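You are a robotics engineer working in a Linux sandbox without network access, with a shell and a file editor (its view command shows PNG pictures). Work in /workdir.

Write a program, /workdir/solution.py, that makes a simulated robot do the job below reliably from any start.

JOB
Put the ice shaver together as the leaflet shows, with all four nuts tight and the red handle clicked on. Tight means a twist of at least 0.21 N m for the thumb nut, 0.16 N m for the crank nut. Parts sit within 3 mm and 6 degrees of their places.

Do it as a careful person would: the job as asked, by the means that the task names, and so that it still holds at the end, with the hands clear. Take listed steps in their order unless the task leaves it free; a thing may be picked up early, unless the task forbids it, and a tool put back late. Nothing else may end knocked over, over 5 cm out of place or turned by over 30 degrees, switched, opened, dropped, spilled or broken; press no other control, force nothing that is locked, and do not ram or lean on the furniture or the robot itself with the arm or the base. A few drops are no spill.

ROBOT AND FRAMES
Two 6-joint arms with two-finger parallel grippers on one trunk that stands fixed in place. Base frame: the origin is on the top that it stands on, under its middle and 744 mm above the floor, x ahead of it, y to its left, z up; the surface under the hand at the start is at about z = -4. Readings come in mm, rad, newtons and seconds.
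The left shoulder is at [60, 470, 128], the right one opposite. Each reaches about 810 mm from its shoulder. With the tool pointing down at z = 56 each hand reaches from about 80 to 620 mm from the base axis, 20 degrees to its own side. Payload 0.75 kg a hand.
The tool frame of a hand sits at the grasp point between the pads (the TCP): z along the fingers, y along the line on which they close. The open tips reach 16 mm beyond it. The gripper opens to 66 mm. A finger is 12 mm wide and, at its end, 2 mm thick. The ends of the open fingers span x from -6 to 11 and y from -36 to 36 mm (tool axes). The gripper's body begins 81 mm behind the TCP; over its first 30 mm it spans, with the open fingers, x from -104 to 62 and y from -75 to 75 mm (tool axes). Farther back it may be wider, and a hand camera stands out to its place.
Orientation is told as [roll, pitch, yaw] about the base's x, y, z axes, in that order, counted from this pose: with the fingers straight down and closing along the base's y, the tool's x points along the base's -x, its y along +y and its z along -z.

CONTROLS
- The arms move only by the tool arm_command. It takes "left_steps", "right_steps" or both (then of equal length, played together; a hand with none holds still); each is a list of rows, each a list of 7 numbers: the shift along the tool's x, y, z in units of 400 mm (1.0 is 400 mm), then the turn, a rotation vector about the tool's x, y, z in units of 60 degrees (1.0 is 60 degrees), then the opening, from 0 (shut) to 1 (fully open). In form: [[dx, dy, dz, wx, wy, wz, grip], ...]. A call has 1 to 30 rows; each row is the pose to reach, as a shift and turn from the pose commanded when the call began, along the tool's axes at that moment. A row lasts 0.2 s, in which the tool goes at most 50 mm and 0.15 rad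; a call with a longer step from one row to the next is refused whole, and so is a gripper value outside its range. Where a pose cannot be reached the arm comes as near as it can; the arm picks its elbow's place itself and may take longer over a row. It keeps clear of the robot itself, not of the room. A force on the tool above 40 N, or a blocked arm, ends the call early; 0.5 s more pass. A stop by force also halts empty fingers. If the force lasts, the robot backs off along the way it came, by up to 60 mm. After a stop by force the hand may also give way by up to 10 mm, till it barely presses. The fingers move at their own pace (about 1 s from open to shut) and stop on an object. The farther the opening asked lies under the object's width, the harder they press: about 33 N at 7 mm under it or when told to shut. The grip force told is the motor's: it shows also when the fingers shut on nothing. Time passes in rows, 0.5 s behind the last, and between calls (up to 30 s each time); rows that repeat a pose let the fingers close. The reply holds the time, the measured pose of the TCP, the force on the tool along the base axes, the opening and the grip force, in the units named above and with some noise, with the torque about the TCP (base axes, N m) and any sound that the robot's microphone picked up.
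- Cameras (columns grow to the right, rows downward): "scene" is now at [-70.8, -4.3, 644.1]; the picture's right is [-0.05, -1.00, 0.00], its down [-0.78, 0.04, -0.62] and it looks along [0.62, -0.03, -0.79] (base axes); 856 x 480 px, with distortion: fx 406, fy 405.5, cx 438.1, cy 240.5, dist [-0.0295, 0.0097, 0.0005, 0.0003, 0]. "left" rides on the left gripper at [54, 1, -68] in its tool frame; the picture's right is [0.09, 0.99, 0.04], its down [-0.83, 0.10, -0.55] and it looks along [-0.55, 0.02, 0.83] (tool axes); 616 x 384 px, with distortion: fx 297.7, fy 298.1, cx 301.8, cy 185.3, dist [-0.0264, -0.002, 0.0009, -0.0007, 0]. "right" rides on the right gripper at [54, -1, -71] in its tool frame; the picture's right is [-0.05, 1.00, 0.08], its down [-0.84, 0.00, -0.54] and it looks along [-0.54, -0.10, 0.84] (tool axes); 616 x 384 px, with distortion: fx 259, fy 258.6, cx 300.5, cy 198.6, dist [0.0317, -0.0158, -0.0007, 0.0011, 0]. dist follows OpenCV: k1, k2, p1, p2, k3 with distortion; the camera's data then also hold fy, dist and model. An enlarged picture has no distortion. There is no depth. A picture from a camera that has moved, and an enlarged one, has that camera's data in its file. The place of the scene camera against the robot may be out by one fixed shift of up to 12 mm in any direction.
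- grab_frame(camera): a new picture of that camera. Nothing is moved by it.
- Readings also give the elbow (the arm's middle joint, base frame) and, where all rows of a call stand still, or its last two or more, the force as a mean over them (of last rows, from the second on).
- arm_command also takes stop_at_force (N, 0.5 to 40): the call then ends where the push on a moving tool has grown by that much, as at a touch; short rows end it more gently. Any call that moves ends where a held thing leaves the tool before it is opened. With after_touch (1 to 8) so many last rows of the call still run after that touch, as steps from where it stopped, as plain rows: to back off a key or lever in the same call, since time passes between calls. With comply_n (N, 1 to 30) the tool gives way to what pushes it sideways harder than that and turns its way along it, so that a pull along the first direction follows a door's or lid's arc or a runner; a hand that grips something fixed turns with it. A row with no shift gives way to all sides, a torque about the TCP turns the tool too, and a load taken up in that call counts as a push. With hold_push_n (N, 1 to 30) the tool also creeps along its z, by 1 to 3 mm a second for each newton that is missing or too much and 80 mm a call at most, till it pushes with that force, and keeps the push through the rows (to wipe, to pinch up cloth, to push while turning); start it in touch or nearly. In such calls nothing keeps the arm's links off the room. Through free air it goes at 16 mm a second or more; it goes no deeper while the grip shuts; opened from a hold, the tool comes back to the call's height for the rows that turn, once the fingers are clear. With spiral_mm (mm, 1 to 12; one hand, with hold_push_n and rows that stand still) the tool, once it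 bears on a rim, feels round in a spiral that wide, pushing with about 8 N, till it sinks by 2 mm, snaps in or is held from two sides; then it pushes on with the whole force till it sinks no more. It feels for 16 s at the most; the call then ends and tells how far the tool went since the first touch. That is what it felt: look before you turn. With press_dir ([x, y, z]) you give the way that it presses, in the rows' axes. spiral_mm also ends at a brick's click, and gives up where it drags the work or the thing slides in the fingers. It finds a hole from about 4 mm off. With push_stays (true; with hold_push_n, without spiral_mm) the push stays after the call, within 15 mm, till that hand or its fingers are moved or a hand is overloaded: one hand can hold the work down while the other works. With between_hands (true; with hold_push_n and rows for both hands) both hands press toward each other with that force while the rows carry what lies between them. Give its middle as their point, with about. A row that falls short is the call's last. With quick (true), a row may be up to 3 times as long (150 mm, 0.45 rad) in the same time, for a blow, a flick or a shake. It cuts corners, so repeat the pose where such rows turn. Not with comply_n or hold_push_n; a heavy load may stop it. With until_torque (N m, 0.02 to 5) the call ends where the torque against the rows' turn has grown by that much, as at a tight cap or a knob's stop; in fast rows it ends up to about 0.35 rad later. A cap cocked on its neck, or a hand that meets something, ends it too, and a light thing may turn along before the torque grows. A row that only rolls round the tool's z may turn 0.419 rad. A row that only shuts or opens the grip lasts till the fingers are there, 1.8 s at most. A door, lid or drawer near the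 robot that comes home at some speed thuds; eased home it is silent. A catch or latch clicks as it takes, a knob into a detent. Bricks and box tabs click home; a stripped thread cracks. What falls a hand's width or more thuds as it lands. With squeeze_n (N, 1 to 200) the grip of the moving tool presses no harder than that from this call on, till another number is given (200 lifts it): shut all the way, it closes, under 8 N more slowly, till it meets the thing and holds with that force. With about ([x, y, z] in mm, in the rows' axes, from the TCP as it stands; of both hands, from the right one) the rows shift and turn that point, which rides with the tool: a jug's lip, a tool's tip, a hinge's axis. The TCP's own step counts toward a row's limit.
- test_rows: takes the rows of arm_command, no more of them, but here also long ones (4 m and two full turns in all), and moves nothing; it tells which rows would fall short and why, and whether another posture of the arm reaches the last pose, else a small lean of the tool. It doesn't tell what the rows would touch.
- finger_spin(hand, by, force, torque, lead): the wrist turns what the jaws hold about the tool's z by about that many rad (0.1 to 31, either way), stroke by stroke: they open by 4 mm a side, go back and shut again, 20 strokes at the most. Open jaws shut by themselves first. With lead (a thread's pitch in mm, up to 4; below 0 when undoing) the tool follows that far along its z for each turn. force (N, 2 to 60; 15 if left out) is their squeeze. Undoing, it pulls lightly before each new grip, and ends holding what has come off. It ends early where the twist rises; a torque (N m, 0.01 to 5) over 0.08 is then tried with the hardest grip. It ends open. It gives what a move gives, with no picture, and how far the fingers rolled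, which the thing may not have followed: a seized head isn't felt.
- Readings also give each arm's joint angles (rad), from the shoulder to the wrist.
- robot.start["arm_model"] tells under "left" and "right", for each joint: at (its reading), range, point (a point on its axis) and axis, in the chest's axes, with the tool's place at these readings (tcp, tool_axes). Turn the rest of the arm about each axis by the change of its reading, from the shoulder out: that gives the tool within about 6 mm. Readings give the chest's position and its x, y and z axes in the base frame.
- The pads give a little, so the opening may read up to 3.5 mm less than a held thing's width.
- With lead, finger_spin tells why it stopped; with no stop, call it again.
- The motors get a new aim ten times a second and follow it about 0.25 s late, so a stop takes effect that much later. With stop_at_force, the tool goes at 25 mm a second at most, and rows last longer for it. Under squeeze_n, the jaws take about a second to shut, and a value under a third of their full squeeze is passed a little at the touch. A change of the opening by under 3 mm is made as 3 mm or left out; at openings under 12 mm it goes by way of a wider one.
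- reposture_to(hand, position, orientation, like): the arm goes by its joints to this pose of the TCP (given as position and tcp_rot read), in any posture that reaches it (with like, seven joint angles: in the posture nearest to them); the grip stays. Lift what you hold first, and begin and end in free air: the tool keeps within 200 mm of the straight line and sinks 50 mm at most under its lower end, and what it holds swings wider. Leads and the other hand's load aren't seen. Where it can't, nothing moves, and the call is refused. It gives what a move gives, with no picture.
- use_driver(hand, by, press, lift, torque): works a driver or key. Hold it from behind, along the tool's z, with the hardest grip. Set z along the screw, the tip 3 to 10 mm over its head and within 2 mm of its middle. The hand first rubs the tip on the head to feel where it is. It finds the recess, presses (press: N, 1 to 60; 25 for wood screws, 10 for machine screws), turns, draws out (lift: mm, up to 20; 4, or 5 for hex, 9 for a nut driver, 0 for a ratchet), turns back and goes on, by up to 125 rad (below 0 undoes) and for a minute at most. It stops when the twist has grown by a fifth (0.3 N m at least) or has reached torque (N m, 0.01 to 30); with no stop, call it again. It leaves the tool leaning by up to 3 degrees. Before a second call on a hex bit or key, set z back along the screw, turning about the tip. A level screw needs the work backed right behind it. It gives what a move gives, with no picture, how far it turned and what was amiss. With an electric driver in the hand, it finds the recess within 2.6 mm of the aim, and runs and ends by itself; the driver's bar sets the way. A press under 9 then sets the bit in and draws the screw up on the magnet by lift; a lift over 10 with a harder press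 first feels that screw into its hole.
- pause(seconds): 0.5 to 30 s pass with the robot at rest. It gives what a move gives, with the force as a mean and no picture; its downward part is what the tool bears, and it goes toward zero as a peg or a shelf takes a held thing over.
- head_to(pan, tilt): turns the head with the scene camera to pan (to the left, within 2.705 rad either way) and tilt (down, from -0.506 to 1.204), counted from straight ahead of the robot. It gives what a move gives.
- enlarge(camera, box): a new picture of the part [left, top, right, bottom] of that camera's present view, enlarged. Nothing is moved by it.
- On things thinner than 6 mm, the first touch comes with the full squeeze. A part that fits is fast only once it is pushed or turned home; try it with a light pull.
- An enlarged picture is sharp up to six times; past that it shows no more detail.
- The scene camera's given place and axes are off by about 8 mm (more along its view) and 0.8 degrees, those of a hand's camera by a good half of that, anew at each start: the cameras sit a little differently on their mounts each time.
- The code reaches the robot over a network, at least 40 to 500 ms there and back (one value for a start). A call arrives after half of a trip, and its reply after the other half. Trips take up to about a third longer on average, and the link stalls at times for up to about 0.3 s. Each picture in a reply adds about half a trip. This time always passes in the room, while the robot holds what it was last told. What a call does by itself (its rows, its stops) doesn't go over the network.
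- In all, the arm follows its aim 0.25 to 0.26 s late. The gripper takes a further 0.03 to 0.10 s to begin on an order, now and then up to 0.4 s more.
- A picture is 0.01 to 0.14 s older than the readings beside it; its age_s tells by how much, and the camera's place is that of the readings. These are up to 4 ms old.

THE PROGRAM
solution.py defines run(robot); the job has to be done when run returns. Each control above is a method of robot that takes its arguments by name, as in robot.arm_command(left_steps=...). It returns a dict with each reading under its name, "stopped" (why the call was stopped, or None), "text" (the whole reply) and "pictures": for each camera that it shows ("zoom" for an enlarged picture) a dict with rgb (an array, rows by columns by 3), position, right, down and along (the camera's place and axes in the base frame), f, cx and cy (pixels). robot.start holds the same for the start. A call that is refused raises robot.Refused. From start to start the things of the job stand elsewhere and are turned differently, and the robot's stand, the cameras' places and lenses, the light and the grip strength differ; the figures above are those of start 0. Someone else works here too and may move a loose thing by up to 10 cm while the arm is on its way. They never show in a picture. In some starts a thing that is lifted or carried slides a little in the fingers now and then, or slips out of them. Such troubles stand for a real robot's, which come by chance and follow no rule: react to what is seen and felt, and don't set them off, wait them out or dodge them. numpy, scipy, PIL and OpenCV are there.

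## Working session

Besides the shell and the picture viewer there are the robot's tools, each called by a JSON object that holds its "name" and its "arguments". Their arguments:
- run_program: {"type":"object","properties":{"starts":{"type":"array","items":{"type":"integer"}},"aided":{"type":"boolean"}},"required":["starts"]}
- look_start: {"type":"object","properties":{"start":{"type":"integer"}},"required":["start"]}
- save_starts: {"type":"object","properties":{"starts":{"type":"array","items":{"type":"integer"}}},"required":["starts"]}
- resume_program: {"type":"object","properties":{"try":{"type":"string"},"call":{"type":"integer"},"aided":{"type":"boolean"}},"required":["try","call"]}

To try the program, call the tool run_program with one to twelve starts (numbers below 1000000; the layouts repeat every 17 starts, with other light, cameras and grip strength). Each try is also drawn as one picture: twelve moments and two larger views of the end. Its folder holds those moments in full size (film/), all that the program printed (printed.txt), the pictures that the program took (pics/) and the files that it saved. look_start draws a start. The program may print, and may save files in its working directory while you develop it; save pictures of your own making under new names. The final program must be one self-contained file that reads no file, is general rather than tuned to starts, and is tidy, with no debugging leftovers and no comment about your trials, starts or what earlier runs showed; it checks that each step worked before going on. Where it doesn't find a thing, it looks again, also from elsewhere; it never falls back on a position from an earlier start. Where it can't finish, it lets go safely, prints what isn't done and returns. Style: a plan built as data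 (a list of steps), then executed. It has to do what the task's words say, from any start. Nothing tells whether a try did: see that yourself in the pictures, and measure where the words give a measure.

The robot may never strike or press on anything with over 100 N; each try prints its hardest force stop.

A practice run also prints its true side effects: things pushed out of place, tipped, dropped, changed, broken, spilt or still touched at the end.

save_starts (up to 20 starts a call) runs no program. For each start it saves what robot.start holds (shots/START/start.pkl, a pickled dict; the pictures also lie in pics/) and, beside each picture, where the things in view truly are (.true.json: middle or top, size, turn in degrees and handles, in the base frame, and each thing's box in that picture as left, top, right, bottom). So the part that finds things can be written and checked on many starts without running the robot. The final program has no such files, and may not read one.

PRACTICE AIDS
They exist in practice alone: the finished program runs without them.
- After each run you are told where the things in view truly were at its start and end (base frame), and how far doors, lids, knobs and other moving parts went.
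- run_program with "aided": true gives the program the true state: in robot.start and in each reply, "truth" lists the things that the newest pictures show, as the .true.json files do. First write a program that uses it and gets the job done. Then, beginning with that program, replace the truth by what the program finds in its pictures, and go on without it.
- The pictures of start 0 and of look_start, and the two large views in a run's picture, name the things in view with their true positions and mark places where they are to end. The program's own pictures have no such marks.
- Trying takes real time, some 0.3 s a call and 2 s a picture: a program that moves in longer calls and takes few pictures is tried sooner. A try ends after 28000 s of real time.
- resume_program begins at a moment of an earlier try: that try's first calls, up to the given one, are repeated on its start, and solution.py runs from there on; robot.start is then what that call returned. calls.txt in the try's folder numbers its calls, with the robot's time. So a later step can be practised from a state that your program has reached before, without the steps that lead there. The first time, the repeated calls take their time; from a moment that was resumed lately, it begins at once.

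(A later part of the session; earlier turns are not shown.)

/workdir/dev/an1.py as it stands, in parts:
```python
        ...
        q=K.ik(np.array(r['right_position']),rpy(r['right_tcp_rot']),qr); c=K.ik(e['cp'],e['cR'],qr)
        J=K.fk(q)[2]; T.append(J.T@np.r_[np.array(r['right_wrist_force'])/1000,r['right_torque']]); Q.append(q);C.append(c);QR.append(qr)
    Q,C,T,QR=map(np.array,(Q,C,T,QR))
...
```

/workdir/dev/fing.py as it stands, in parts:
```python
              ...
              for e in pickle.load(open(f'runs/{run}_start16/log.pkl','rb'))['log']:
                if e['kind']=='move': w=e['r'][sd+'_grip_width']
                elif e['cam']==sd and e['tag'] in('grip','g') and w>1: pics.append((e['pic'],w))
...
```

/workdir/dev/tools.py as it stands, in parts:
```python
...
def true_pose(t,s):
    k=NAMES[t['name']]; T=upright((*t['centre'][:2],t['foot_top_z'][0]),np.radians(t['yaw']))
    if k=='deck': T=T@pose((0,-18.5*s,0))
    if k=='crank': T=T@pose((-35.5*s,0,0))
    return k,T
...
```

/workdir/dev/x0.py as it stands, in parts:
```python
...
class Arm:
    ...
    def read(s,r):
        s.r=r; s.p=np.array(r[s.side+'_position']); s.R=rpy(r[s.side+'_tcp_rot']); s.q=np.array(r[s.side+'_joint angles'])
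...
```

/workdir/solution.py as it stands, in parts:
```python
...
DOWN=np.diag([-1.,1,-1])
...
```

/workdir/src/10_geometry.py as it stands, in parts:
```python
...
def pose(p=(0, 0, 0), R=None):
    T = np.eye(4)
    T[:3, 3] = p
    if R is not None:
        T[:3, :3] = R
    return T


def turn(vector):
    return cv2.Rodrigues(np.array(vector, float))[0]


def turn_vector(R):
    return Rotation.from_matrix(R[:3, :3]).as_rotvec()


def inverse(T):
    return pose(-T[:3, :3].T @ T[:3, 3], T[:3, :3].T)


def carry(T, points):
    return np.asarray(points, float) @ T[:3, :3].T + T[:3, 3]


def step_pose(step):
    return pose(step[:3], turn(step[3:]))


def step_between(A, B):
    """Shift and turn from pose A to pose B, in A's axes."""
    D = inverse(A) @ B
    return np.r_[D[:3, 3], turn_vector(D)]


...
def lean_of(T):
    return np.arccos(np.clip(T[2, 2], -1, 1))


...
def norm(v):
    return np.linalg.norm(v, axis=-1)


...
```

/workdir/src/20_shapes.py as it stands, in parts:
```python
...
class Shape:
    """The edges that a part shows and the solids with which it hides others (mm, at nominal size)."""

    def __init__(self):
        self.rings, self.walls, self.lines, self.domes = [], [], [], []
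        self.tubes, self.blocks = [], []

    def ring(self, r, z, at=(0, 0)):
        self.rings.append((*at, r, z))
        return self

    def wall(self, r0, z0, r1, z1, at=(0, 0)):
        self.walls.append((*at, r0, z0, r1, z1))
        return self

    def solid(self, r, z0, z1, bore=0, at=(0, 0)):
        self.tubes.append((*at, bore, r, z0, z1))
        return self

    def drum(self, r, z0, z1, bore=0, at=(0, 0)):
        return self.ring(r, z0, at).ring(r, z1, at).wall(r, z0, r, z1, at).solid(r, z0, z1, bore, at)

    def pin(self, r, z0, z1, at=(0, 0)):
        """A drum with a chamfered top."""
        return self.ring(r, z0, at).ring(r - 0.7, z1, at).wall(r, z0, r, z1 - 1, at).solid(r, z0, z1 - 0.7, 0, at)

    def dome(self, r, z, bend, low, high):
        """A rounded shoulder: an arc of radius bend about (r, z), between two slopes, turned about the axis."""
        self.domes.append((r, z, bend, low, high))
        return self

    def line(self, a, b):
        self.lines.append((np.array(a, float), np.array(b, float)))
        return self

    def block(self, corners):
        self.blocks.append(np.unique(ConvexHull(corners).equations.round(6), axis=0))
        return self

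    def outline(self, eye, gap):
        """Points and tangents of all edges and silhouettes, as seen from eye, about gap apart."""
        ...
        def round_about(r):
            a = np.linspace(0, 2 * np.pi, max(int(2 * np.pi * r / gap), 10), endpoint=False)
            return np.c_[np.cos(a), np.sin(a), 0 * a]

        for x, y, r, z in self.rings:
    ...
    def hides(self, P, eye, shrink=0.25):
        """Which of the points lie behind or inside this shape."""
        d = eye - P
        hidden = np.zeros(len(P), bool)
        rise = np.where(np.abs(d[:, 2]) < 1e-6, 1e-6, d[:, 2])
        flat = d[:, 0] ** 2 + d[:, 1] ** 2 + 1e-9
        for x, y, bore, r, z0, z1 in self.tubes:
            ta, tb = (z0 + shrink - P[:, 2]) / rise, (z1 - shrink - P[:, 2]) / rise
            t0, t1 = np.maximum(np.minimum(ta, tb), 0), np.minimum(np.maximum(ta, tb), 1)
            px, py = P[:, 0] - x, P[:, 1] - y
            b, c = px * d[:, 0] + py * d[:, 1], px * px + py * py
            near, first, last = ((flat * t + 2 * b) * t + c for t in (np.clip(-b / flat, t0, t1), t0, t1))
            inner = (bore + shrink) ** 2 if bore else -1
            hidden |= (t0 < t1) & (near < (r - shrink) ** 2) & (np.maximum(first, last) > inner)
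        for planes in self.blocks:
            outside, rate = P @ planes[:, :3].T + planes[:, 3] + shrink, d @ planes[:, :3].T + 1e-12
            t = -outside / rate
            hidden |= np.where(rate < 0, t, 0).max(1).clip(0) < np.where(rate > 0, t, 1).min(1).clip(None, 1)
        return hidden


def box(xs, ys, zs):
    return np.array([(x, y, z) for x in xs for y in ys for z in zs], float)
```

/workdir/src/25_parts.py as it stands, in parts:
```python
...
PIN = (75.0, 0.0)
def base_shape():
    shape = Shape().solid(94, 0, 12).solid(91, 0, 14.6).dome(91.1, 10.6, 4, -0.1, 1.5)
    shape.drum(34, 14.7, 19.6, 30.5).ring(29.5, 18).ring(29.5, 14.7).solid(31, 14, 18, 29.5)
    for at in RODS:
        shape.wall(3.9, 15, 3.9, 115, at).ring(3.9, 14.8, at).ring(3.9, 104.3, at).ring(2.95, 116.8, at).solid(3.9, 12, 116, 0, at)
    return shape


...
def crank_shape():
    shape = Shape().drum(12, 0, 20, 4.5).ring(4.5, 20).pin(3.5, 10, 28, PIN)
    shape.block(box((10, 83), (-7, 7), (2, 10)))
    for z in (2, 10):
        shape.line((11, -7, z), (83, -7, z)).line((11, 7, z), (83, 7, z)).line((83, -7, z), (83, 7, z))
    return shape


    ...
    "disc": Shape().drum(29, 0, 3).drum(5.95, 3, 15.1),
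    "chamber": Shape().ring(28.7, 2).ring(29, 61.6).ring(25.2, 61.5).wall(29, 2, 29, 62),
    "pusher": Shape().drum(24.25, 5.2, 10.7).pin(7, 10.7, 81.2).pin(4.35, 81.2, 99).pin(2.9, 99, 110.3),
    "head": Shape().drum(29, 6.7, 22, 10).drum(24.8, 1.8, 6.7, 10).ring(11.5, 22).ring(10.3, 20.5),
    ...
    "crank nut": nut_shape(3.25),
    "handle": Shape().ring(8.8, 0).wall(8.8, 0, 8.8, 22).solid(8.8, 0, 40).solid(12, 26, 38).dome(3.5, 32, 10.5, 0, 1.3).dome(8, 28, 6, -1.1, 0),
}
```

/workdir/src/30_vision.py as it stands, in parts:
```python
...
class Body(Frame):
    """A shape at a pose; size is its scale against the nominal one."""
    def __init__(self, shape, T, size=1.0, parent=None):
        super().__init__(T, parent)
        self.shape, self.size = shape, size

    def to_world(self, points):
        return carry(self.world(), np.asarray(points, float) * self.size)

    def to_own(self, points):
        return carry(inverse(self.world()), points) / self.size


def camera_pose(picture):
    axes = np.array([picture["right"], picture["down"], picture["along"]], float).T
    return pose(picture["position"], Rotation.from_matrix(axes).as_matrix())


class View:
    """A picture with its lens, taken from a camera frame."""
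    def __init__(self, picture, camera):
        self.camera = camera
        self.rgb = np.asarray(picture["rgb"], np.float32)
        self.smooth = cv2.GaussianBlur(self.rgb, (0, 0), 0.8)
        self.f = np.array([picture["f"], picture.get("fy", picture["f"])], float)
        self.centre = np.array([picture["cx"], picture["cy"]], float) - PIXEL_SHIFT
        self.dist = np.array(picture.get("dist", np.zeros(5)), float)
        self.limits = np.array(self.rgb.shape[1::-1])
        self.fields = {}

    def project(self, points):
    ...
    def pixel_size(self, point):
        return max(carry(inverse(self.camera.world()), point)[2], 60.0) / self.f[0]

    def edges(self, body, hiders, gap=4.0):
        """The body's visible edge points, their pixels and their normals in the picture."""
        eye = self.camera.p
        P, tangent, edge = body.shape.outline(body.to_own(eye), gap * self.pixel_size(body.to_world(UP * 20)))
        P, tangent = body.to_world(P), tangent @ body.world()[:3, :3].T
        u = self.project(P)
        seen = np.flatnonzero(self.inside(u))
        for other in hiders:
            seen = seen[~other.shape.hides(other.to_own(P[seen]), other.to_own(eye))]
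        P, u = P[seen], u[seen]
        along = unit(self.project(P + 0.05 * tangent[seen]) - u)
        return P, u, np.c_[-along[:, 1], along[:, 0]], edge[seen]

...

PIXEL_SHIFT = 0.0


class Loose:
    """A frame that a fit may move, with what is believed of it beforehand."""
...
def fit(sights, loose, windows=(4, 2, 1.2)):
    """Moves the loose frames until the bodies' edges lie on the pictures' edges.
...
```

View /workdir/dev/b.png

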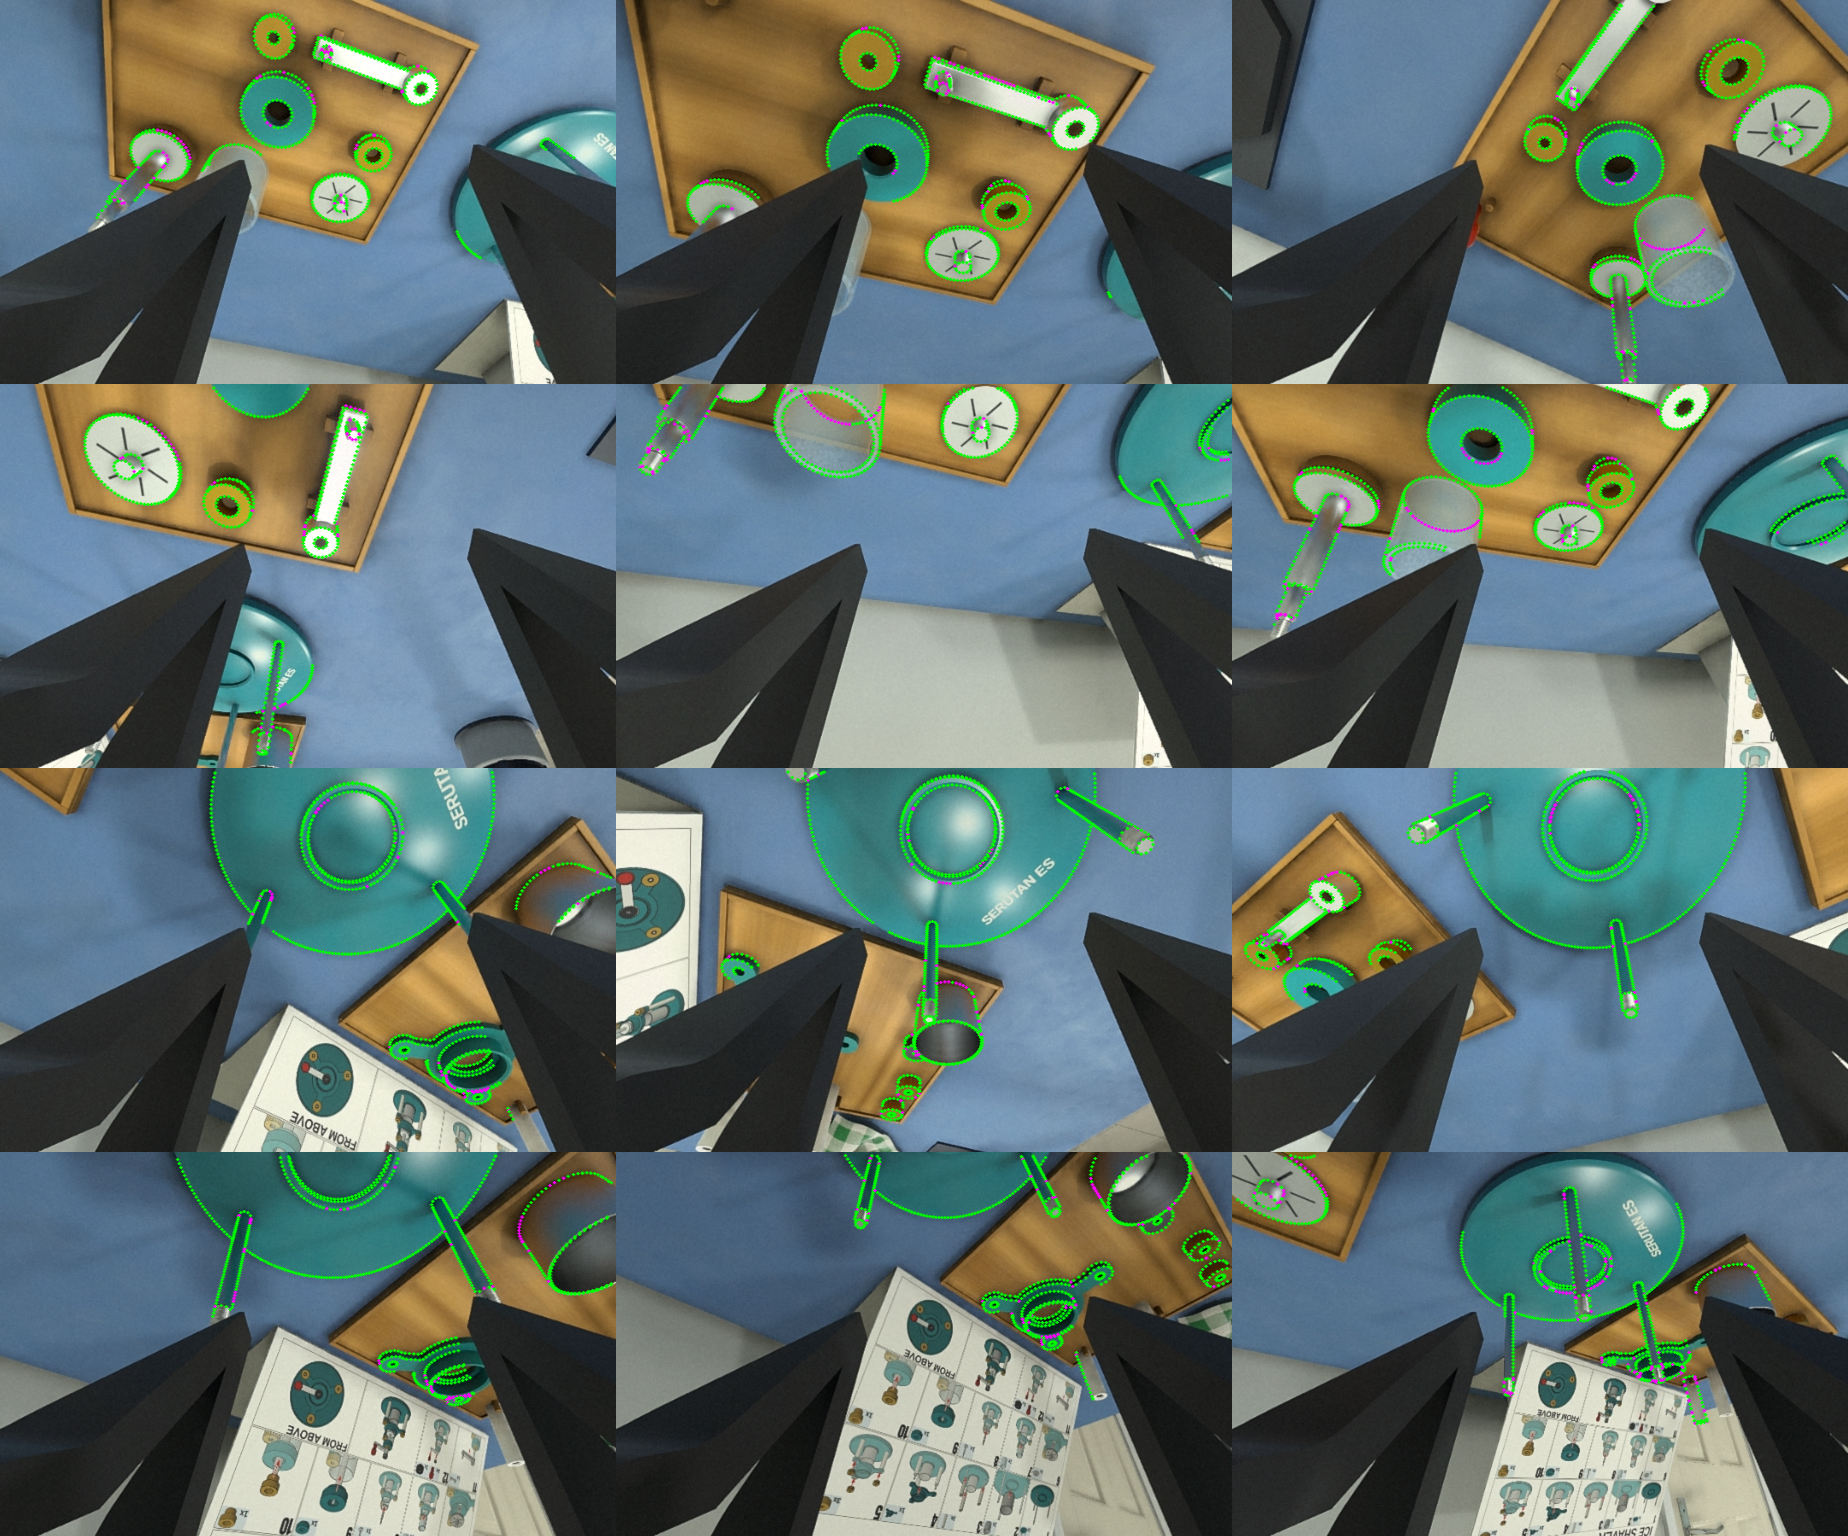

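View /workdir/dev/c.png

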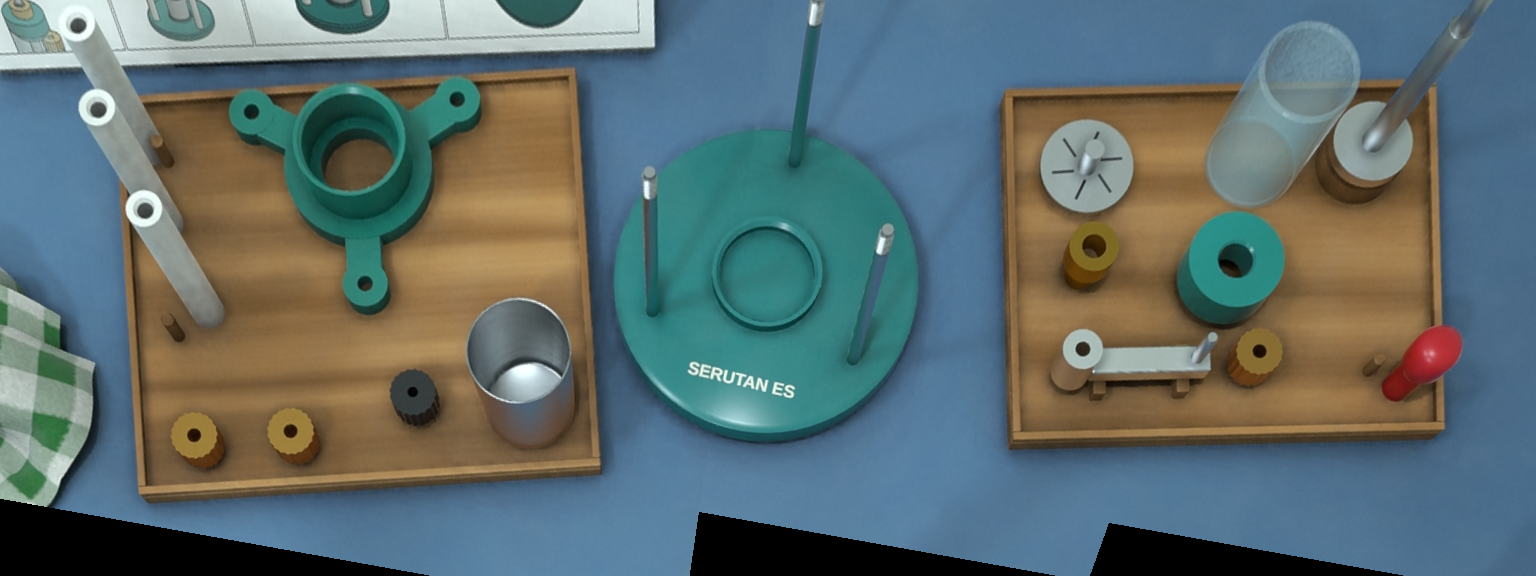

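```bash
cd /workdir; cat > dev/t.py <<'E'
exec(open('/workdir/dev/tools.py').read())
import json
for i in range(17):
    T=json.load(open(glob.glob(f'shots/{i}/pics/*scene*.true.json')[0]))['things']
    b=[t for t in T if t['name']=='shaver base'][0]; s=b['size'][2]/117; B=true_pose(b,s)[1]
    P=carry(B,np.array([(*r,119) for r in RODS]+[(0,0,228)])*s)+[0,0,216]
    d=norm(P-[60,-470,128])
    print(i,'s %.3f'%s,B[:3,3],b['yaw'],d.round(),'left',norm(P-[60,470,128]).round())
S=pickle.load(open('shots/0/start.pkl','rb')); print(S['arm_model']['right']); print({k:v for k,v in S['pictures']['right'].items() if k!='rgb'}); print(S['right_position'],S['right_tcp_rot'],S['right_joint angles'])
E
python3 dev/t.py
```

```text
0 s 0.974 [351. -42.  -4.] -94.0 [592. 592. 488. 601.] left [663. 554. 656. 664.]
1 s 1.068 [332. -61.   0.] -92.0 [578. 575. 465. 593.] left [674. 560. 676. 683.]
2 s 1.043 [322. -89.  -6.] -97.0 [543. 548. 437. 562.] left [693. 578. 689. 695.]
3 s 1.077 [381. -70.  -3.] -82.0 [612. 578. 486. 610.] left [697. 589. 712. 710.]
4 s 0.940 [313. -34.  -2.] -104.0 [564. 589. 480. 587.] left [643. 534. 623. 639.]
5 s 0.949 [319. -98.  -3.] -99.0 [527. 534. 431. 544.] left [694. 588. 688. 693.]
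6 s 0.974 [ 357. -115.   -2.] -77.0 [560. 518. 446. 556.] left [707. 621. 738. 725.]
7 s 1.085 [ 381. -116.   -6.] -87.0 [578. 547. 453. 580.] left [738. 625. 747. 745.]
8 s 0.974 [ 345. -134.   -5.] -92.0 [528. 512. 420. 536.] left [731. 628. 737. 734.]
9 s 0.974 [340. -78.  -5.] -103.0 [551. 565. 456. 570.] left [693. 580. 674. 687.]
10 s 0.949 [ 297. -100.  -10.] -106.0 [502. 526. 418. 529.] left [690. 580. 674. 684.]
11 s 1.051 [323. -98.  -3.] -100.0 [537. 546. 433. 559.] left [705. 587. 695. 705.]
12 s 1.034 [ 351. -100.   -4.] -88.0 [563. 543. 447. 569.] left [707. 601. 717. 715.]
13 s 0.966 [352. -62.  -2.] -80.0 [590. 561. 478. 588.] left [665. 573. 686. 680.]
14 s 1.017 [ 369. -111.    0.] -85.0 [570. 540. 453. 572.] left [722. 620. 736. 732.]
15 s 1.009 [ 280. -139.   -3.] -82.0 [495. 474. 384. 507.] left [698. 612. 734. 720.]
16 s 1.000 [384. -79.  -3.] -104.0 [581. 589. 480. 597.] left [721. 602. 692. 710.]
{'at': [0.86254, 0.03334, 0.0, 1.35525, -0.00035, 1.77378, 0.85696], 'range': [[-3.05433, 3.05433], [-1.81514, 1.22173], [0.0, 0.0], [0.03491, 3.10669], [-3.05433, 3.05433], [-1.8326, 2.19911], [-3.05433, 3.05433]], 'point': [[60.0, -470.0, -48.0], [60.0, -470.0, 0.0], [60.0, -470.0, 0.0], [105.2, -417.2, 297.9], [233.2, -267.8, 334.1], [297.1, -193.1, 352.3], [295.7, -194.8, 247.5]], 'axis': [[0.0, 0.0, 1.0], [-0.7595, 0.6505, 0.0], [0.0, 0.0, 0.0], [-0.7595, 0.6505, 0.0], [0.6397, 0.7469, 0.1812], [-0.7595, 0.6505, -0.0004], [-0.0133, -0.016, -0.9998]], 'slides': [False, False, False, False, False, False, False], 'tcp': [294.5, -196.3, 152.6], 'tool_axes': [[-0.9999, -0.0047, 0.0126], [-0.0049, 0.9999, -0.016], [-0.0125, -0.016, -0.9998]]}
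{'position': array([ 241.7, -195.8,  351.9]), 'right': array([ 0.04,  0.99, -0.1 ]), 'down': array([0.85, 0.01, 0.53]), 'along': array([ 0.53, -0.11, -0.84]), 'f': 259.0, 'cx': 300.5, 'cy': 198.6, 'fy': 258.6, 'dist': array([ 0.03, -0.02, -0.  ,  0.  ,  0.  ]), 'model': 'radial', 'age_s': 0.021}
[294.5, -196.4, 280.5] [-0.016, 0.012, 0.005] [0.862, 0.033, 0.0, 1.356, 0.0, 1.773, 0.857]
```

```bash
cd /workdir; python3 - <<'E'
import re
s=open('src/20_shapes.py').read()
s=s.replace('''    def __init__(self):
        self.rings, self.walls, self.lines, self.domes = [], [], [], []
        self.tubes, self.blocks = [], []
''','''    def __init__(self, opaque=True):
        self.rings, self.walls, self.lines, self.domes = [], [], [], []
        self.tubes, self.blocks = [], []
        self.opaque = opaque
''')
s=s.replace('''        return hidden


def box''','''        return hidden

    def distance(self, P):
        """How far each point lies outside the shape."""
        least = np.full(len(P), np.inf)
        for x, y, bore, r, z0, z1 in self.tubes:
            radius = np.hypot(P[:, 0] - x, P[:, 1] - y)
            across = np.maximum(radius - r, bore - radius) if bore else radius - r
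            height = np.maximum(P[:, 2] - z1, z0 - P[:, 2])
            least = np.minimum(least, np.hypot(across.clip(0), height.clip(0)) + np.maximum(across, height).clip(None, 0))
        for planes in self.blocks:
            least = np.minimum(least, (P @ planes[:, :3].T + planes[:, 3]).max(1))
        return least

    def points(self):
        return np.vstack([self.outline(np.array(eye), 6.0)[0] for eye in ((500.0, 0, 20), (0, 500.0, 20))])


def box''')
open('src/20_shapes.py','w').write(s)

s=open('src/30_vision.py').read()
s=s.replace(" - PIXEL_SHIFT","").replace("PIXEL_SHIFT = 0.0\n\n\n","")
s=s.replace('''        for other in hiders:
            seen = seen[~other.shape.hides(other.to_own(P[seen]), other.to_own(eye))]
''','''        for other in hiders:
            if len(seen) and other.shape.opaque and other.may_hide(body, eye):
                seen = seen[~other.shape.hides(other.to_own(P[seen]), other.to_own(eye))]
''')
s=s.replace('''        self.shape, self.size = shape, size

''','''        self.shape, self.size = shape, size

    @property
    def middle(self):
        return self.to_world(self.shape.ball[0])

    def may_hide(self, other, eye):
        a, b = self.middle - eye, other.middle - eye
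        reach = sum(np.arcsin(min(body.shape.ball[1] * body.size / norm(d), 1)) for body, d in ((self, a), (other, b)))
        return a @ b > np.cos(reach) * norm(a) * norm(b)

''',1)
open('src/30_vision.py','w').write(s)

s=open('src/20_shapes.py').read()
s=s.replace('''        self.opaque = opaque
''','''        self.opaque = opaque
        self.corners, self.ball = np.zeros((0, 3)), (np.zeros(3), 0.0)

    def enclose(self, corners):
        self.corners = np.vstack([self.corners, corners])
        middle = (self.corners.min(0) + self.corners.max(0)) / 2
        self.ball = middle, norm(self.corners - middle).max()
        return self
''')
s=s.replace('''        self.tubes.append((*at, bore, r, z0, z1))
        return self
''','''        self.tubes.append((*at, bore, r, z0, z1))
        return self.enclose(np.vstack([circle(12) * r + (*at, z) for z in (z0, z1)]))
''')
s=s.replace('''equations.round(6), axis=0))
        return self
''','''equations.round(6), axis=0))
        return self.enclose(corners)
''')
s=s.replace('''            a = np.linspace(0, 2 * np.pi, max(int(2 * np.pi * r / gap), 10), endpoint=False)
            return np.c_[np.cos(a), np.sin(a), 0 * a]
''','''            return circle(max(int(2 * np.pi * r / gap), 10))
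''')
s=s.replace('''def box(xs''','''def circle(count):
    a = np.linspace(0, 2 * np.pi, count, endpoint=False)
    return np.c_[np.cos(a), np.sin(a), 0 * a]


def box(xs''')
open('src/20_shapes.py','w').write(s)

s=open('src/25_parts.py').read()
s=s.replace('''solid(91, 0, 14.6).dome(91.1, 10.6, 4, -0.1, 1.5)''','''solid(91, 0, 15).dome(91.1, 11, 4, -0.1, 1.5)''')
s=s.replace('''shape.drum(34, 14.7, 19.6, 30.5).ring(29.5, 18).ring(29.5, 14.7)''','''shape.drum(34, 15, 20, 30.5).ring(29.5, 18).ring(29.5, 15)''')
s=s.replace("ring(3.9, 14.8, at)","ring(3.9, 15, at)")
s=s.replace('''drum(12, 0, 20, 4.5).ring(4.5, 20).pin(3.5, 10, 28, PIN)''','''drum(12, 0, 20, 4.5).ring(4.4, 20).pin(3.3, 10, 28, PIN)''')
s=s.replace('''    for z in (2, 10):
        shape.line((11, -7, z), (83, -7, z)).line((11, 7, z), (83, 7, z)).line((83, -7, z), (83, 7, z))''','''    for y, z in ((6.8, 2.3), (6.6, 9.8)):
        shape.line((11, -y, z), (82, -y, z)).line((11, y, z), (82, y, z)).line((76 + y, -6, z), (76 + y, 6, z))''')
s=s.replace('''Shape().ring(28.7, 2).ring(29, 61.6).ring(25.2, 61.5).wall(29, 2, 29, 62),''','''Shape(False).ring(28.7, 2).ring(29, 61.6).ring(25.2, 61.5).wall(29, 2, 29, 62).solid(29, 0, 62, 25.3),''')
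s=s.replace('''Shape().drum(24.25, 5.2, 10.7).pin(7, 10.7, 81.2).pin(4.35, 81.2, 99).pin(2.9, 99, 110.3)''','''Shape().drum(24.25, 7.9, 13.4).pin(7, 13.4, 84).pin(4.35, 84, 101.7).pin(2.8, 101.7, 112.8)''')
s=s.replace('''.dome(3.5, 32, 10.5, 0, 1.3).dome(8, 28, 6, -1.1, 0)''','''.dome(3, 32.9, 10.5, 0, 1.3).dome(7.4, 26.5, 6, -1.1, 0)''')
open('src/25_parts.py','w').write(s)
E
cat > src/40_arms.py <<'E'
# ---------------------------------------------------------------- arms

class Trouble(Exception):
    """Something did not go as planned."""


class Camera(Frame):
    def __init__(self, robot, name, T, parent=None):
        super().__init__(T, parent)
        self.robot, self.name = robot, name
        self.picture = robot.start["pictures"][name]
        self.lens = View(self.picture, self)

    def wide(self):
        self.picture = self.robot.grab_frame(camera=self.name)["pictures"][self.name]
        return View(self.picture, self)

    def close(self, centre, half):
        """An enlarged view that spans about half (mm, across and down) to each side of a point."""
        limits = self.lens.limits
        half = np.clip(np.divide(half, self.lens.pixel_size(centre)), 20, limits / 2)
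        middle = np.clip(self.lens.project(centre), half, limits - half)
        reply = self.robot.enlarge(camera=self.name, box=np.r_[middle - half, middle + half].round().tolist())
        self.picture = reply["pictures"]["zoom"]
        return View(self.picture, self)


class Linkage:
    """An arm's joints: swing, lean of the upper arm, elbow bend, forearm roll, wrist bend and tool roll."""

    AXES = np.eye(3)[[2, 1, 1, 2, 1, 2]]
    LOW = np.array([-2.9, -1.5, 0.25, -2.0, 0.25, -2.98])
    HIGH = np.array([2.9, 1.37, 2.8, 2.0, 2.15, 2.98])

    def __init__(self, start, side):
        model = start["arm_model"][side]
        shoulder, elbow, wrist = np.array(model["point"], float)[[1, 3, 5]]
        self.shoulder = shoulder + start["chest position"]
        self.upper, self.fore, self.tool = norm(elbow - shoulder), norm(wrist - elbow), norm(model["tcp"] - wrist)

    def frames(self, q):
        """The tool's pose, and a point on each joint's axis with that axis."""
        p, R, points, axes = self.shoulder, np.eye(3), [], []
        for axis, angle, length in zip(self.AXES, q, (0, self.upper, self.fore, 0, self.tool, 0)):
            points.append(p)
            axes.append(R @ axis)
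            R = R @ turn(axis * angle)
            p = p + length * R[:, 2]
        return pose(p, R), np.array(points), np.array(axes)

    def forward(self, q):
        return self.frames(q)[0]

    def joints(self, T):
        d = T[:3, 3] - self.tool * T[:3, 2] - self.shoulder
        bend = np.arccos(np.clip((d @ d - self.upper ** 2 - self.fore ** 2) / (2 * self.upper * self.fore), -1, 1))
        swing = np.arctan2(d[1], d[0])
        lean = np.arctan2(norm(d[:2]), d[2]) - np.arctan2(self.fore * np.sin(bend), self.upper + self.fore * np.cos(bend))
        R = (turn(UP * swing) @ turn((0, lean + bend, 0))).T @ T[:3, :3]
        return np.array([swing, lean, bend, np.arctan2(R[1, 2], R[0, 2]), lean_of(R), np.arctan2(R[2, 1], -R[2, 0])])

    def allows(self, q):
        return bool(((q > self.LOW) & (q < self.HIGH)).all())

    def loads(self, q):
        """The torque of the arm's own weight at each joint (N m)."""
        _, points, axes = self.frames(q)
        masses = ((2, (points[1] + points[2]) / 2, 0.8), (3, (points[2] + 2 * points[3]) / 3, 0.75),
                  (5, (points[4] + points[5]) / 2, 0.9))
        across = np.cross(axes, UP)
        return 9.81e-3 * sum(kg * ((at - points) * across).sum(1) * (np.arange(6) < n) for n, at, kg in masses)

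    def stiction(self, q):
        """How far each moving joint trails its aim."""
        reach = norm(self.frames(q)[1][4][:2] - self.shoulder[:2])
        return np.array([0.004, 2.5e-5 * reach, 0.008, 0.0025, 0.002, 0.004])


FINGERTIP = np.array([3.0, 0.0, 15.5])
OPEN = 66.0
FINGER = np.vstack([box((-3, 9), (-0.5, 2.5), (16.3,)), box((-30, 24), (4, 34), (-60,))])
PALM = [box((-30, 24), (-76, 76), (-112, -79)), box((-30, 24), (-62, 62), (-81, -60)),
        box((-105, 20), (-28, 28), (-140, -80)), box((-35, 35), (-38, 38), (-235, -110))]
LENS = box((38, 68), (-15, 15), (-100, -56))


def finger_shape(side):
    shape = Shape().block(FINGER * (1, side, 1))
    outer, far, near = np.array([(8, 1.5, 15.5), (-1.87, -0.15, 15.5), (8, -0.05, 15.5)])
    for ends in ((outer, outer + (6.97, 15.26, -35)), (far, far + (-18.2, 5.05, -50)), (far, near), (near, outer)):
        shape.line(*np.multiply(ends, (1, side, 1)))
    return shape


def cloud(corners, gap):
    """Points that fill a convex solid, about gap apart."""
    share = np.linspace(0, 1, 25)[:, None, None, None]
    points = np.vstack([corners, (corners[:, None] * share + corners * (1 - share)).reshape(-1, 3)])
    return points[np.unique((points // gap), axis=0, return_index=True)[1]]


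FINGER_POINTS = cloud(FINGER, 5)
PALM_POINTS = np.vstack([cloud(corners, 14) for corners in PALM + [LENS]])


def gripper_points(opening):
    finger = FINGER_POINTS + (0, opening / 2, 0)
    return np.vstack([finger, finger * (1, -1, 1), PALM_POINTS])


class Hand(Frame):
    """An arm with its gripper, at its true pose: the readings, put right by errors that are learnt from pictures."""

    OFFSETS, SAG, TOOL, STAND, DRIFT, SCALE = *(slice(k, k + 6) for k in range(0, 30, 6)), 30
    SPREAD = np.r_[[0.045] * 6, 1e-4, 0.008, 0.008, 0.03, 0.03, 1e-4, [3] * 3, [0.015] * 3, [8] * 3, [0.015] * 3,
                   [0.7] * 3, [0.003] * 3, 0.025]
    PLAY = np.diag(np.r_[[0.25] * 3, [0.001] * 3] ** 2)

    def __init__(self, robot, side, head):
        super().__init__(np.eye(4))
        self.robot, self.side, self.head = robot, side, head
        self.linkage = Linkage(robot.start, side)
        self.errors, self.covariance = np.zeros(len(self.SPREAD)), np.diag(self.SPREAD ** 2)
        self.mount = inverse(self.told(robot.start)) @ camera_pose(robot.start["pictures"][side])
        self.camera = Camera(robot, side, self.mount.copy(), self)
        self.fingers = [Body(finger_shape(sign), np.eye(4), parent=self) for sign in (1, -1)]
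        palm = Shape()
        for corners in PALM:
            palm.block(corners)
        self.bodies = self.fingers + [Body(shape, np.eye(4), parent=self) for shape in (palm, Shape().block(LENS))]
        self.q = self.aim = self.linkage.joints(self.told(robot.start))
        self.opening, self.held, self.aim_known = OPEN, None, True
        self.read(robot.start)

    def told(self, reply):
        return pose(reply[self.side + "_position"], Rotation.from_euler("xyz", reply[self.side + "_tcp_rot"]).as_matrix() @ DOWN)

    def read(self, reply):
        self.reply = reply
        self.width = reply[self.side + "_grip_width"]
        self.force, self.torque = (np.array(reply[self.side + name], float) for name in ("_wrist_force", "_torque"))
        for finger, sign in zip(self.fingers, (1, -1)):
            finger.T = pose((0, sign * self.width / 2, 0))
        self.moved_to(self.told(reply))

    def moved_to(self, told):
        q = self.linkage.joints(told)
        kept = np.ones(len(self.errors))
        kept[self.DRIFT] = np.exp(-norm(q - self.q) / 0.6)
        self.errors *= kept
        self.covariance = self.covariance * np.outer(kept, kept) + np.diag((1 - kept ** 2) * self.SPREAD ** 2)
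        self.q, self.T = q, self.predict(q, self.errors)

    def predict(self, q, errors):
        arm = self.linkage.forward(q + errors[self.OFFSETS] + errors[self.SAG] * self.linkage.loads(q))
        T = step_pose(errors[self.STAND]) @ arm @ step_pose(errors[self.TOOL] + errors[self.DRIFT])
        T[:3, 3] += errors[self.SCALE] * (carry(T, self.camera.T[:3, 3]) - self.head.p)
        return T

    def joints_for(self, T):
        """The joint readings at which the tool truly has this pose."""
        errors, T = self.errors, T.copy()
        T[:3, 3] -= errors[self.SCALE] / (1 + errors[self.SCALE]) * (carry(T, self.camera.T[:3, 3]) - self.head.p)
        arm = inverse(step_pose(errors[self.STAND])) @ T @ inverse(step_pose(errors[self.TOOL] + errors[self.DRIFT]))
        q = level = self.linkage.joints(arm) - errors[self.OFFSETS]
        for _ in range(2):
            q = level - errors[self.SAG] * self.linkage.loads(q)
        return q

    def belief(self):
        """This hand as a loose frame for a fit."""
        self.rates = np.stack([step_between(self.T, self.predict(self.q, self.errors + nudge)) / 1e-5
                               for nudge in np.eye(len(self.errors)) * 1e-5], 1)
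        return Loose(self, self.rates @ self.covariance @ self.rates.T + self.PLAY)

    def learn(self, belief):
        """Takes in where a fit has put this hand."""
        gain = self.covariance @ self.rates.T @ belief.weight
        self.errors = self.errors + gain @ step_between(belief.mean, self.T)
        self.covariance = self.covariance - gain @ (np.linalg.inv(belief.weight) - belief.covariance) @ gain.T
        self.errors[self.DRIFT] += step_between(self.predict(self.q, self.errors), self.T)
        self.T = self.predict(self.q, self.errors)

    def view(self, centre=None, half=None):
        view = self.camera.wide() if centre is None else self.camera.close(centre, half)
        self.moved_to(camera_pose(self.camera.picture) @ inverse(self.mount))
        return view

    def send(self, aims, **options):
        """Plays joint aims as rows. Returns why the robot stopped early, if it did."""
        for first in range(0, len(aims), 20):
            origin, chunk = self.linkage.forward(self.aim), aims[first:first + 20]
            steps = np.array([step_between(origin, self.linkage.forward(q)) for q in chunk])
            rows = np.c_[steps[:, :3] / 400, steps[:, 3:] / np.radians(60), np.full(len(chunk), self.opening / OPEN)]
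            self.read(self.robot.arm_command(**{self.side + "_steps": rows.tolist()}, **options))
            stopped = self.reply["stopped"] or ("short by" in self.reply["text"] and "out of reach")
            if stopped:
                self.aim, self.aim_known = self.q, False
                return stopped
            self.aim = chunk[-1]
        return None

    def follow(self, path, **options):
        """Moves the joints along a path, with each aim led by as much as friction holds the joint back."""
        lead, extreme, aims = self.aim - self.q, self.q, []
        for q in path:
            stiction = self.linkage.stiction(q)
            way = np.sign(q - extreme) * (np.abs(q - extreme) > 0.15 * stiction)
            lead = np.where(way != 0, way * np.clip(way * lead, 0.9 * stiction, 1.6 * stiction), lead)
            extreme = np.where(way != 0, q, extreme)
            aims.append(q + lead)
        return self.send(aims, **options)

    def straight(self, goal, pace, start=None):
        """A joint path along a straight line, pace (mm) to a row."""
        start = self.T if start is None else start
        step = step_between(start, goal)
        count = int(max(norm(step[:3]) / pace, norm(step[3:]) / 0.09)) + 1
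        return [self.joints_for(start @ step_pose(step * (k + 1) / count)) for k in range(count)]

    def swing(self, start, end):
        """A path on which all joints turn evenly."""
        poses = [self.linkage.forward(q) for q in np.linspace(start, end, 9)]
        steps = np.array([step_between(a, b) for a, b in zip(poses, poses[1:])])
        count = int(8 * max(norm(steps[:, :3]).max() / 28, norm(steps[:, 3:]).max() / 0.1)) + 1
        return list(np.linspace(start, end, count + 1)[1:])

    def go(self, path):
        if not all(self.linkage.allows(q) for q in path[-1:]):
            raise Trouble(f"the {self.side} arm does not reach there")
        stopped = self.follow(path)
        if stopped:
            raise Trouble(f"the {self.side} arm stopped: {stopped}")

    def line_to(self, goal, pace=12.0):
        self.go(self.straight(goal, pace))

    def rise(self, height, pace=12.0):
        self.line_to(pose(UP * height) @ self.T, pace)

    def trim(self, goal, point, within=0.2):
        """Brings a point of the tool plumb over or under its place in the goal pose, by the wrist alone."""
        for _ in range(4):
            here = carry(self.T, point)
            miss = np.r_[(carry(goal, point) - here)[:2], turn_vector(goal @ inverse(self.T))[2]]
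            if norm(miss[:2]) < within and abs(miss[2]) < 0.02 * within:
                return
            told, points, axes = self.linkage.frames(self.q)
            rates = np.c_[np.cross(axes, carry(told, point) - points)[:, :2], axes[:, 2]][3:].T
            self.go([self.q + np.r_[0, 0, 0, np.linalg.solve(rates, miss).clip(-0.04, 0.04)]])

    def grip(self, opening, squeeze=200):
        self.opening = float(np.clip(opening, 0, OPEN))
        self.send([self.aim], squeeze_n=squeeze)

    def take_aim(self):
        """After a stop the robot's own aim is unknown; this sets it anew, in free air."""
        if not self.aim_known:
            aim, T = self.q, self.linkage.forward(self.q)
            angles = Rotation.from_matrix(T[:3, :3] @ DOWN).as_euler("xyz")
            self.read(self.robot.reposture_to(hand=self.side, position=T[:3, 3].tolist(), orientation=angles.tolist(),
                                              like=list(self.reply[self.side + "_joint angles"])))
            self.aim, self.aim_known = aim, True


E
mkdir -p exp; cat > dev/build.sh <<'E'
#!/bin/bash
# build.sh [extra files]: solution.py from src plus development additions
cd /workdir; cat src/*.py "$@" > solution.py; python3 -c "compile(open('/workdir/solution.py').read(),'s','exec')"
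E
chmod +x dev/build.sh
cat > exp/survey_log.py <<'E'
import pickle, time
def run(robot):
    head=Camera(robot,'scene',camera_pose(robot.start['pictures']['scene']))
    L,R=Hand(robot,'left',head),Hand(robot,'right',head)
    out=dict(start=robot.start,fingers={})
    for h,p in ((L,(240,520,270)),(R,(240,-540,270))):
        h.go(h.swing(h.q,h.joints_for(pose(p,DOWN)))); print(h.p.round(1),((h.aim-h.q)*1000).round(1))
    robot.head_to(pan=-.17,tilt=.94)
    head.wide(); head.T=camera_pose(head.picture); out['wide']=head.picture; out['tiles']=[]
    for x in (300,480):
        for y in (250,-70,-390):
            head.close(np.array([x,y,0.]),(230,130)); out['tiles'].append(head.picture)
    head.close(np.array([300,0,0.]),(80,80)); print(head.picture['rgb'].shape,head.picture['f'])
    R.view(np.array([400,-500,0.]),(80,80)); print(R.camera.picture['rgb'].shape,R.camera.picture['f'])
    R.aim_known=False; t=R.reply['t']; R.take_aim(); print(R.reply['t']-t,R.p.round(1),((R.aim-R.q)*1000).round(1)); t=R.reply['t']; R.aim_known=False; R.take_aim();print(R.reply['t']-t)
    try: print(len(open('/workdir/dev/t.py').read()))
    except Exception as e: print(e)
    pickle.dump(out,open('log.pkl','wb'))
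E
dev/build.sh exp/survey_log.py; python3 - <<'E'
exec(open('/workdir/dev/tools.py').read())
class Rb: start=pickle.load(open('/workdir/shots/0/start.pkl','rb'))
print(Rb.start.keys())
head=Camera(Rb,'scene',camera_pose(Rb.start['pictures']['scene']))
for sd in ('left','right'):
    h=Hand(Rb,sd,head); print(h.q,Rb.start[sd+'_joint angles'],h.p,h.linkage.loads(h.q)); h.errors=np.random.randn(31)*h.SPREAD; T=h.predict(h.q,h.errors); print((h.joints_for(T)-h.q)*1000)
    h.T=T;t=time.time(); h.belief(); print(time.time()-t)
print(len(FINGER_POINTS),len(PALM_POINTS))
E
```

```text
dict_keys(['stopped', 'text', 't', 'left_position', 'left_tcp_rot', 'left_wrist_force', 'left_torque', 'left_grip_width', 'left_grip_force', 'left_joint angles', 'left_elbow', 'right_position', 'right_tcp_rot', 'right_wrist_force', 'right_torque', 'right_grip_width', 'right_grip_force', 'right_joint angles', 'right_elbow', 'chest position', 'chest axes', 'head pan, tilt', 'pictures', 'arm_model'])
[-0.92  0.62  0.69 -0.    1.86 -0.92] [0.923, 0.421, 0.0, 0.881, 0.002, 1.862, 0.916] [338.2 101.9 257.4] [ 0.    7.5   3.95  0.   -0.02  0.  ]
[-0.   -0.   -0.   -0.    0.03 -0.  ]
0.0071258544921875
[ 0.86  0.23  1.16 -0.    1.77  0.86] [0.862, 0.033, 0.0, 1.356, 0.0, 1.773, 0.857] [ 294.5 -196.4  280.5] [ 0.    5.43  4.03  0.   -0.02  0.  ]
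[-0.   -0.09 -0.01 -0.   -0.25  0.  ]
0.007266521453857422
221 664
```

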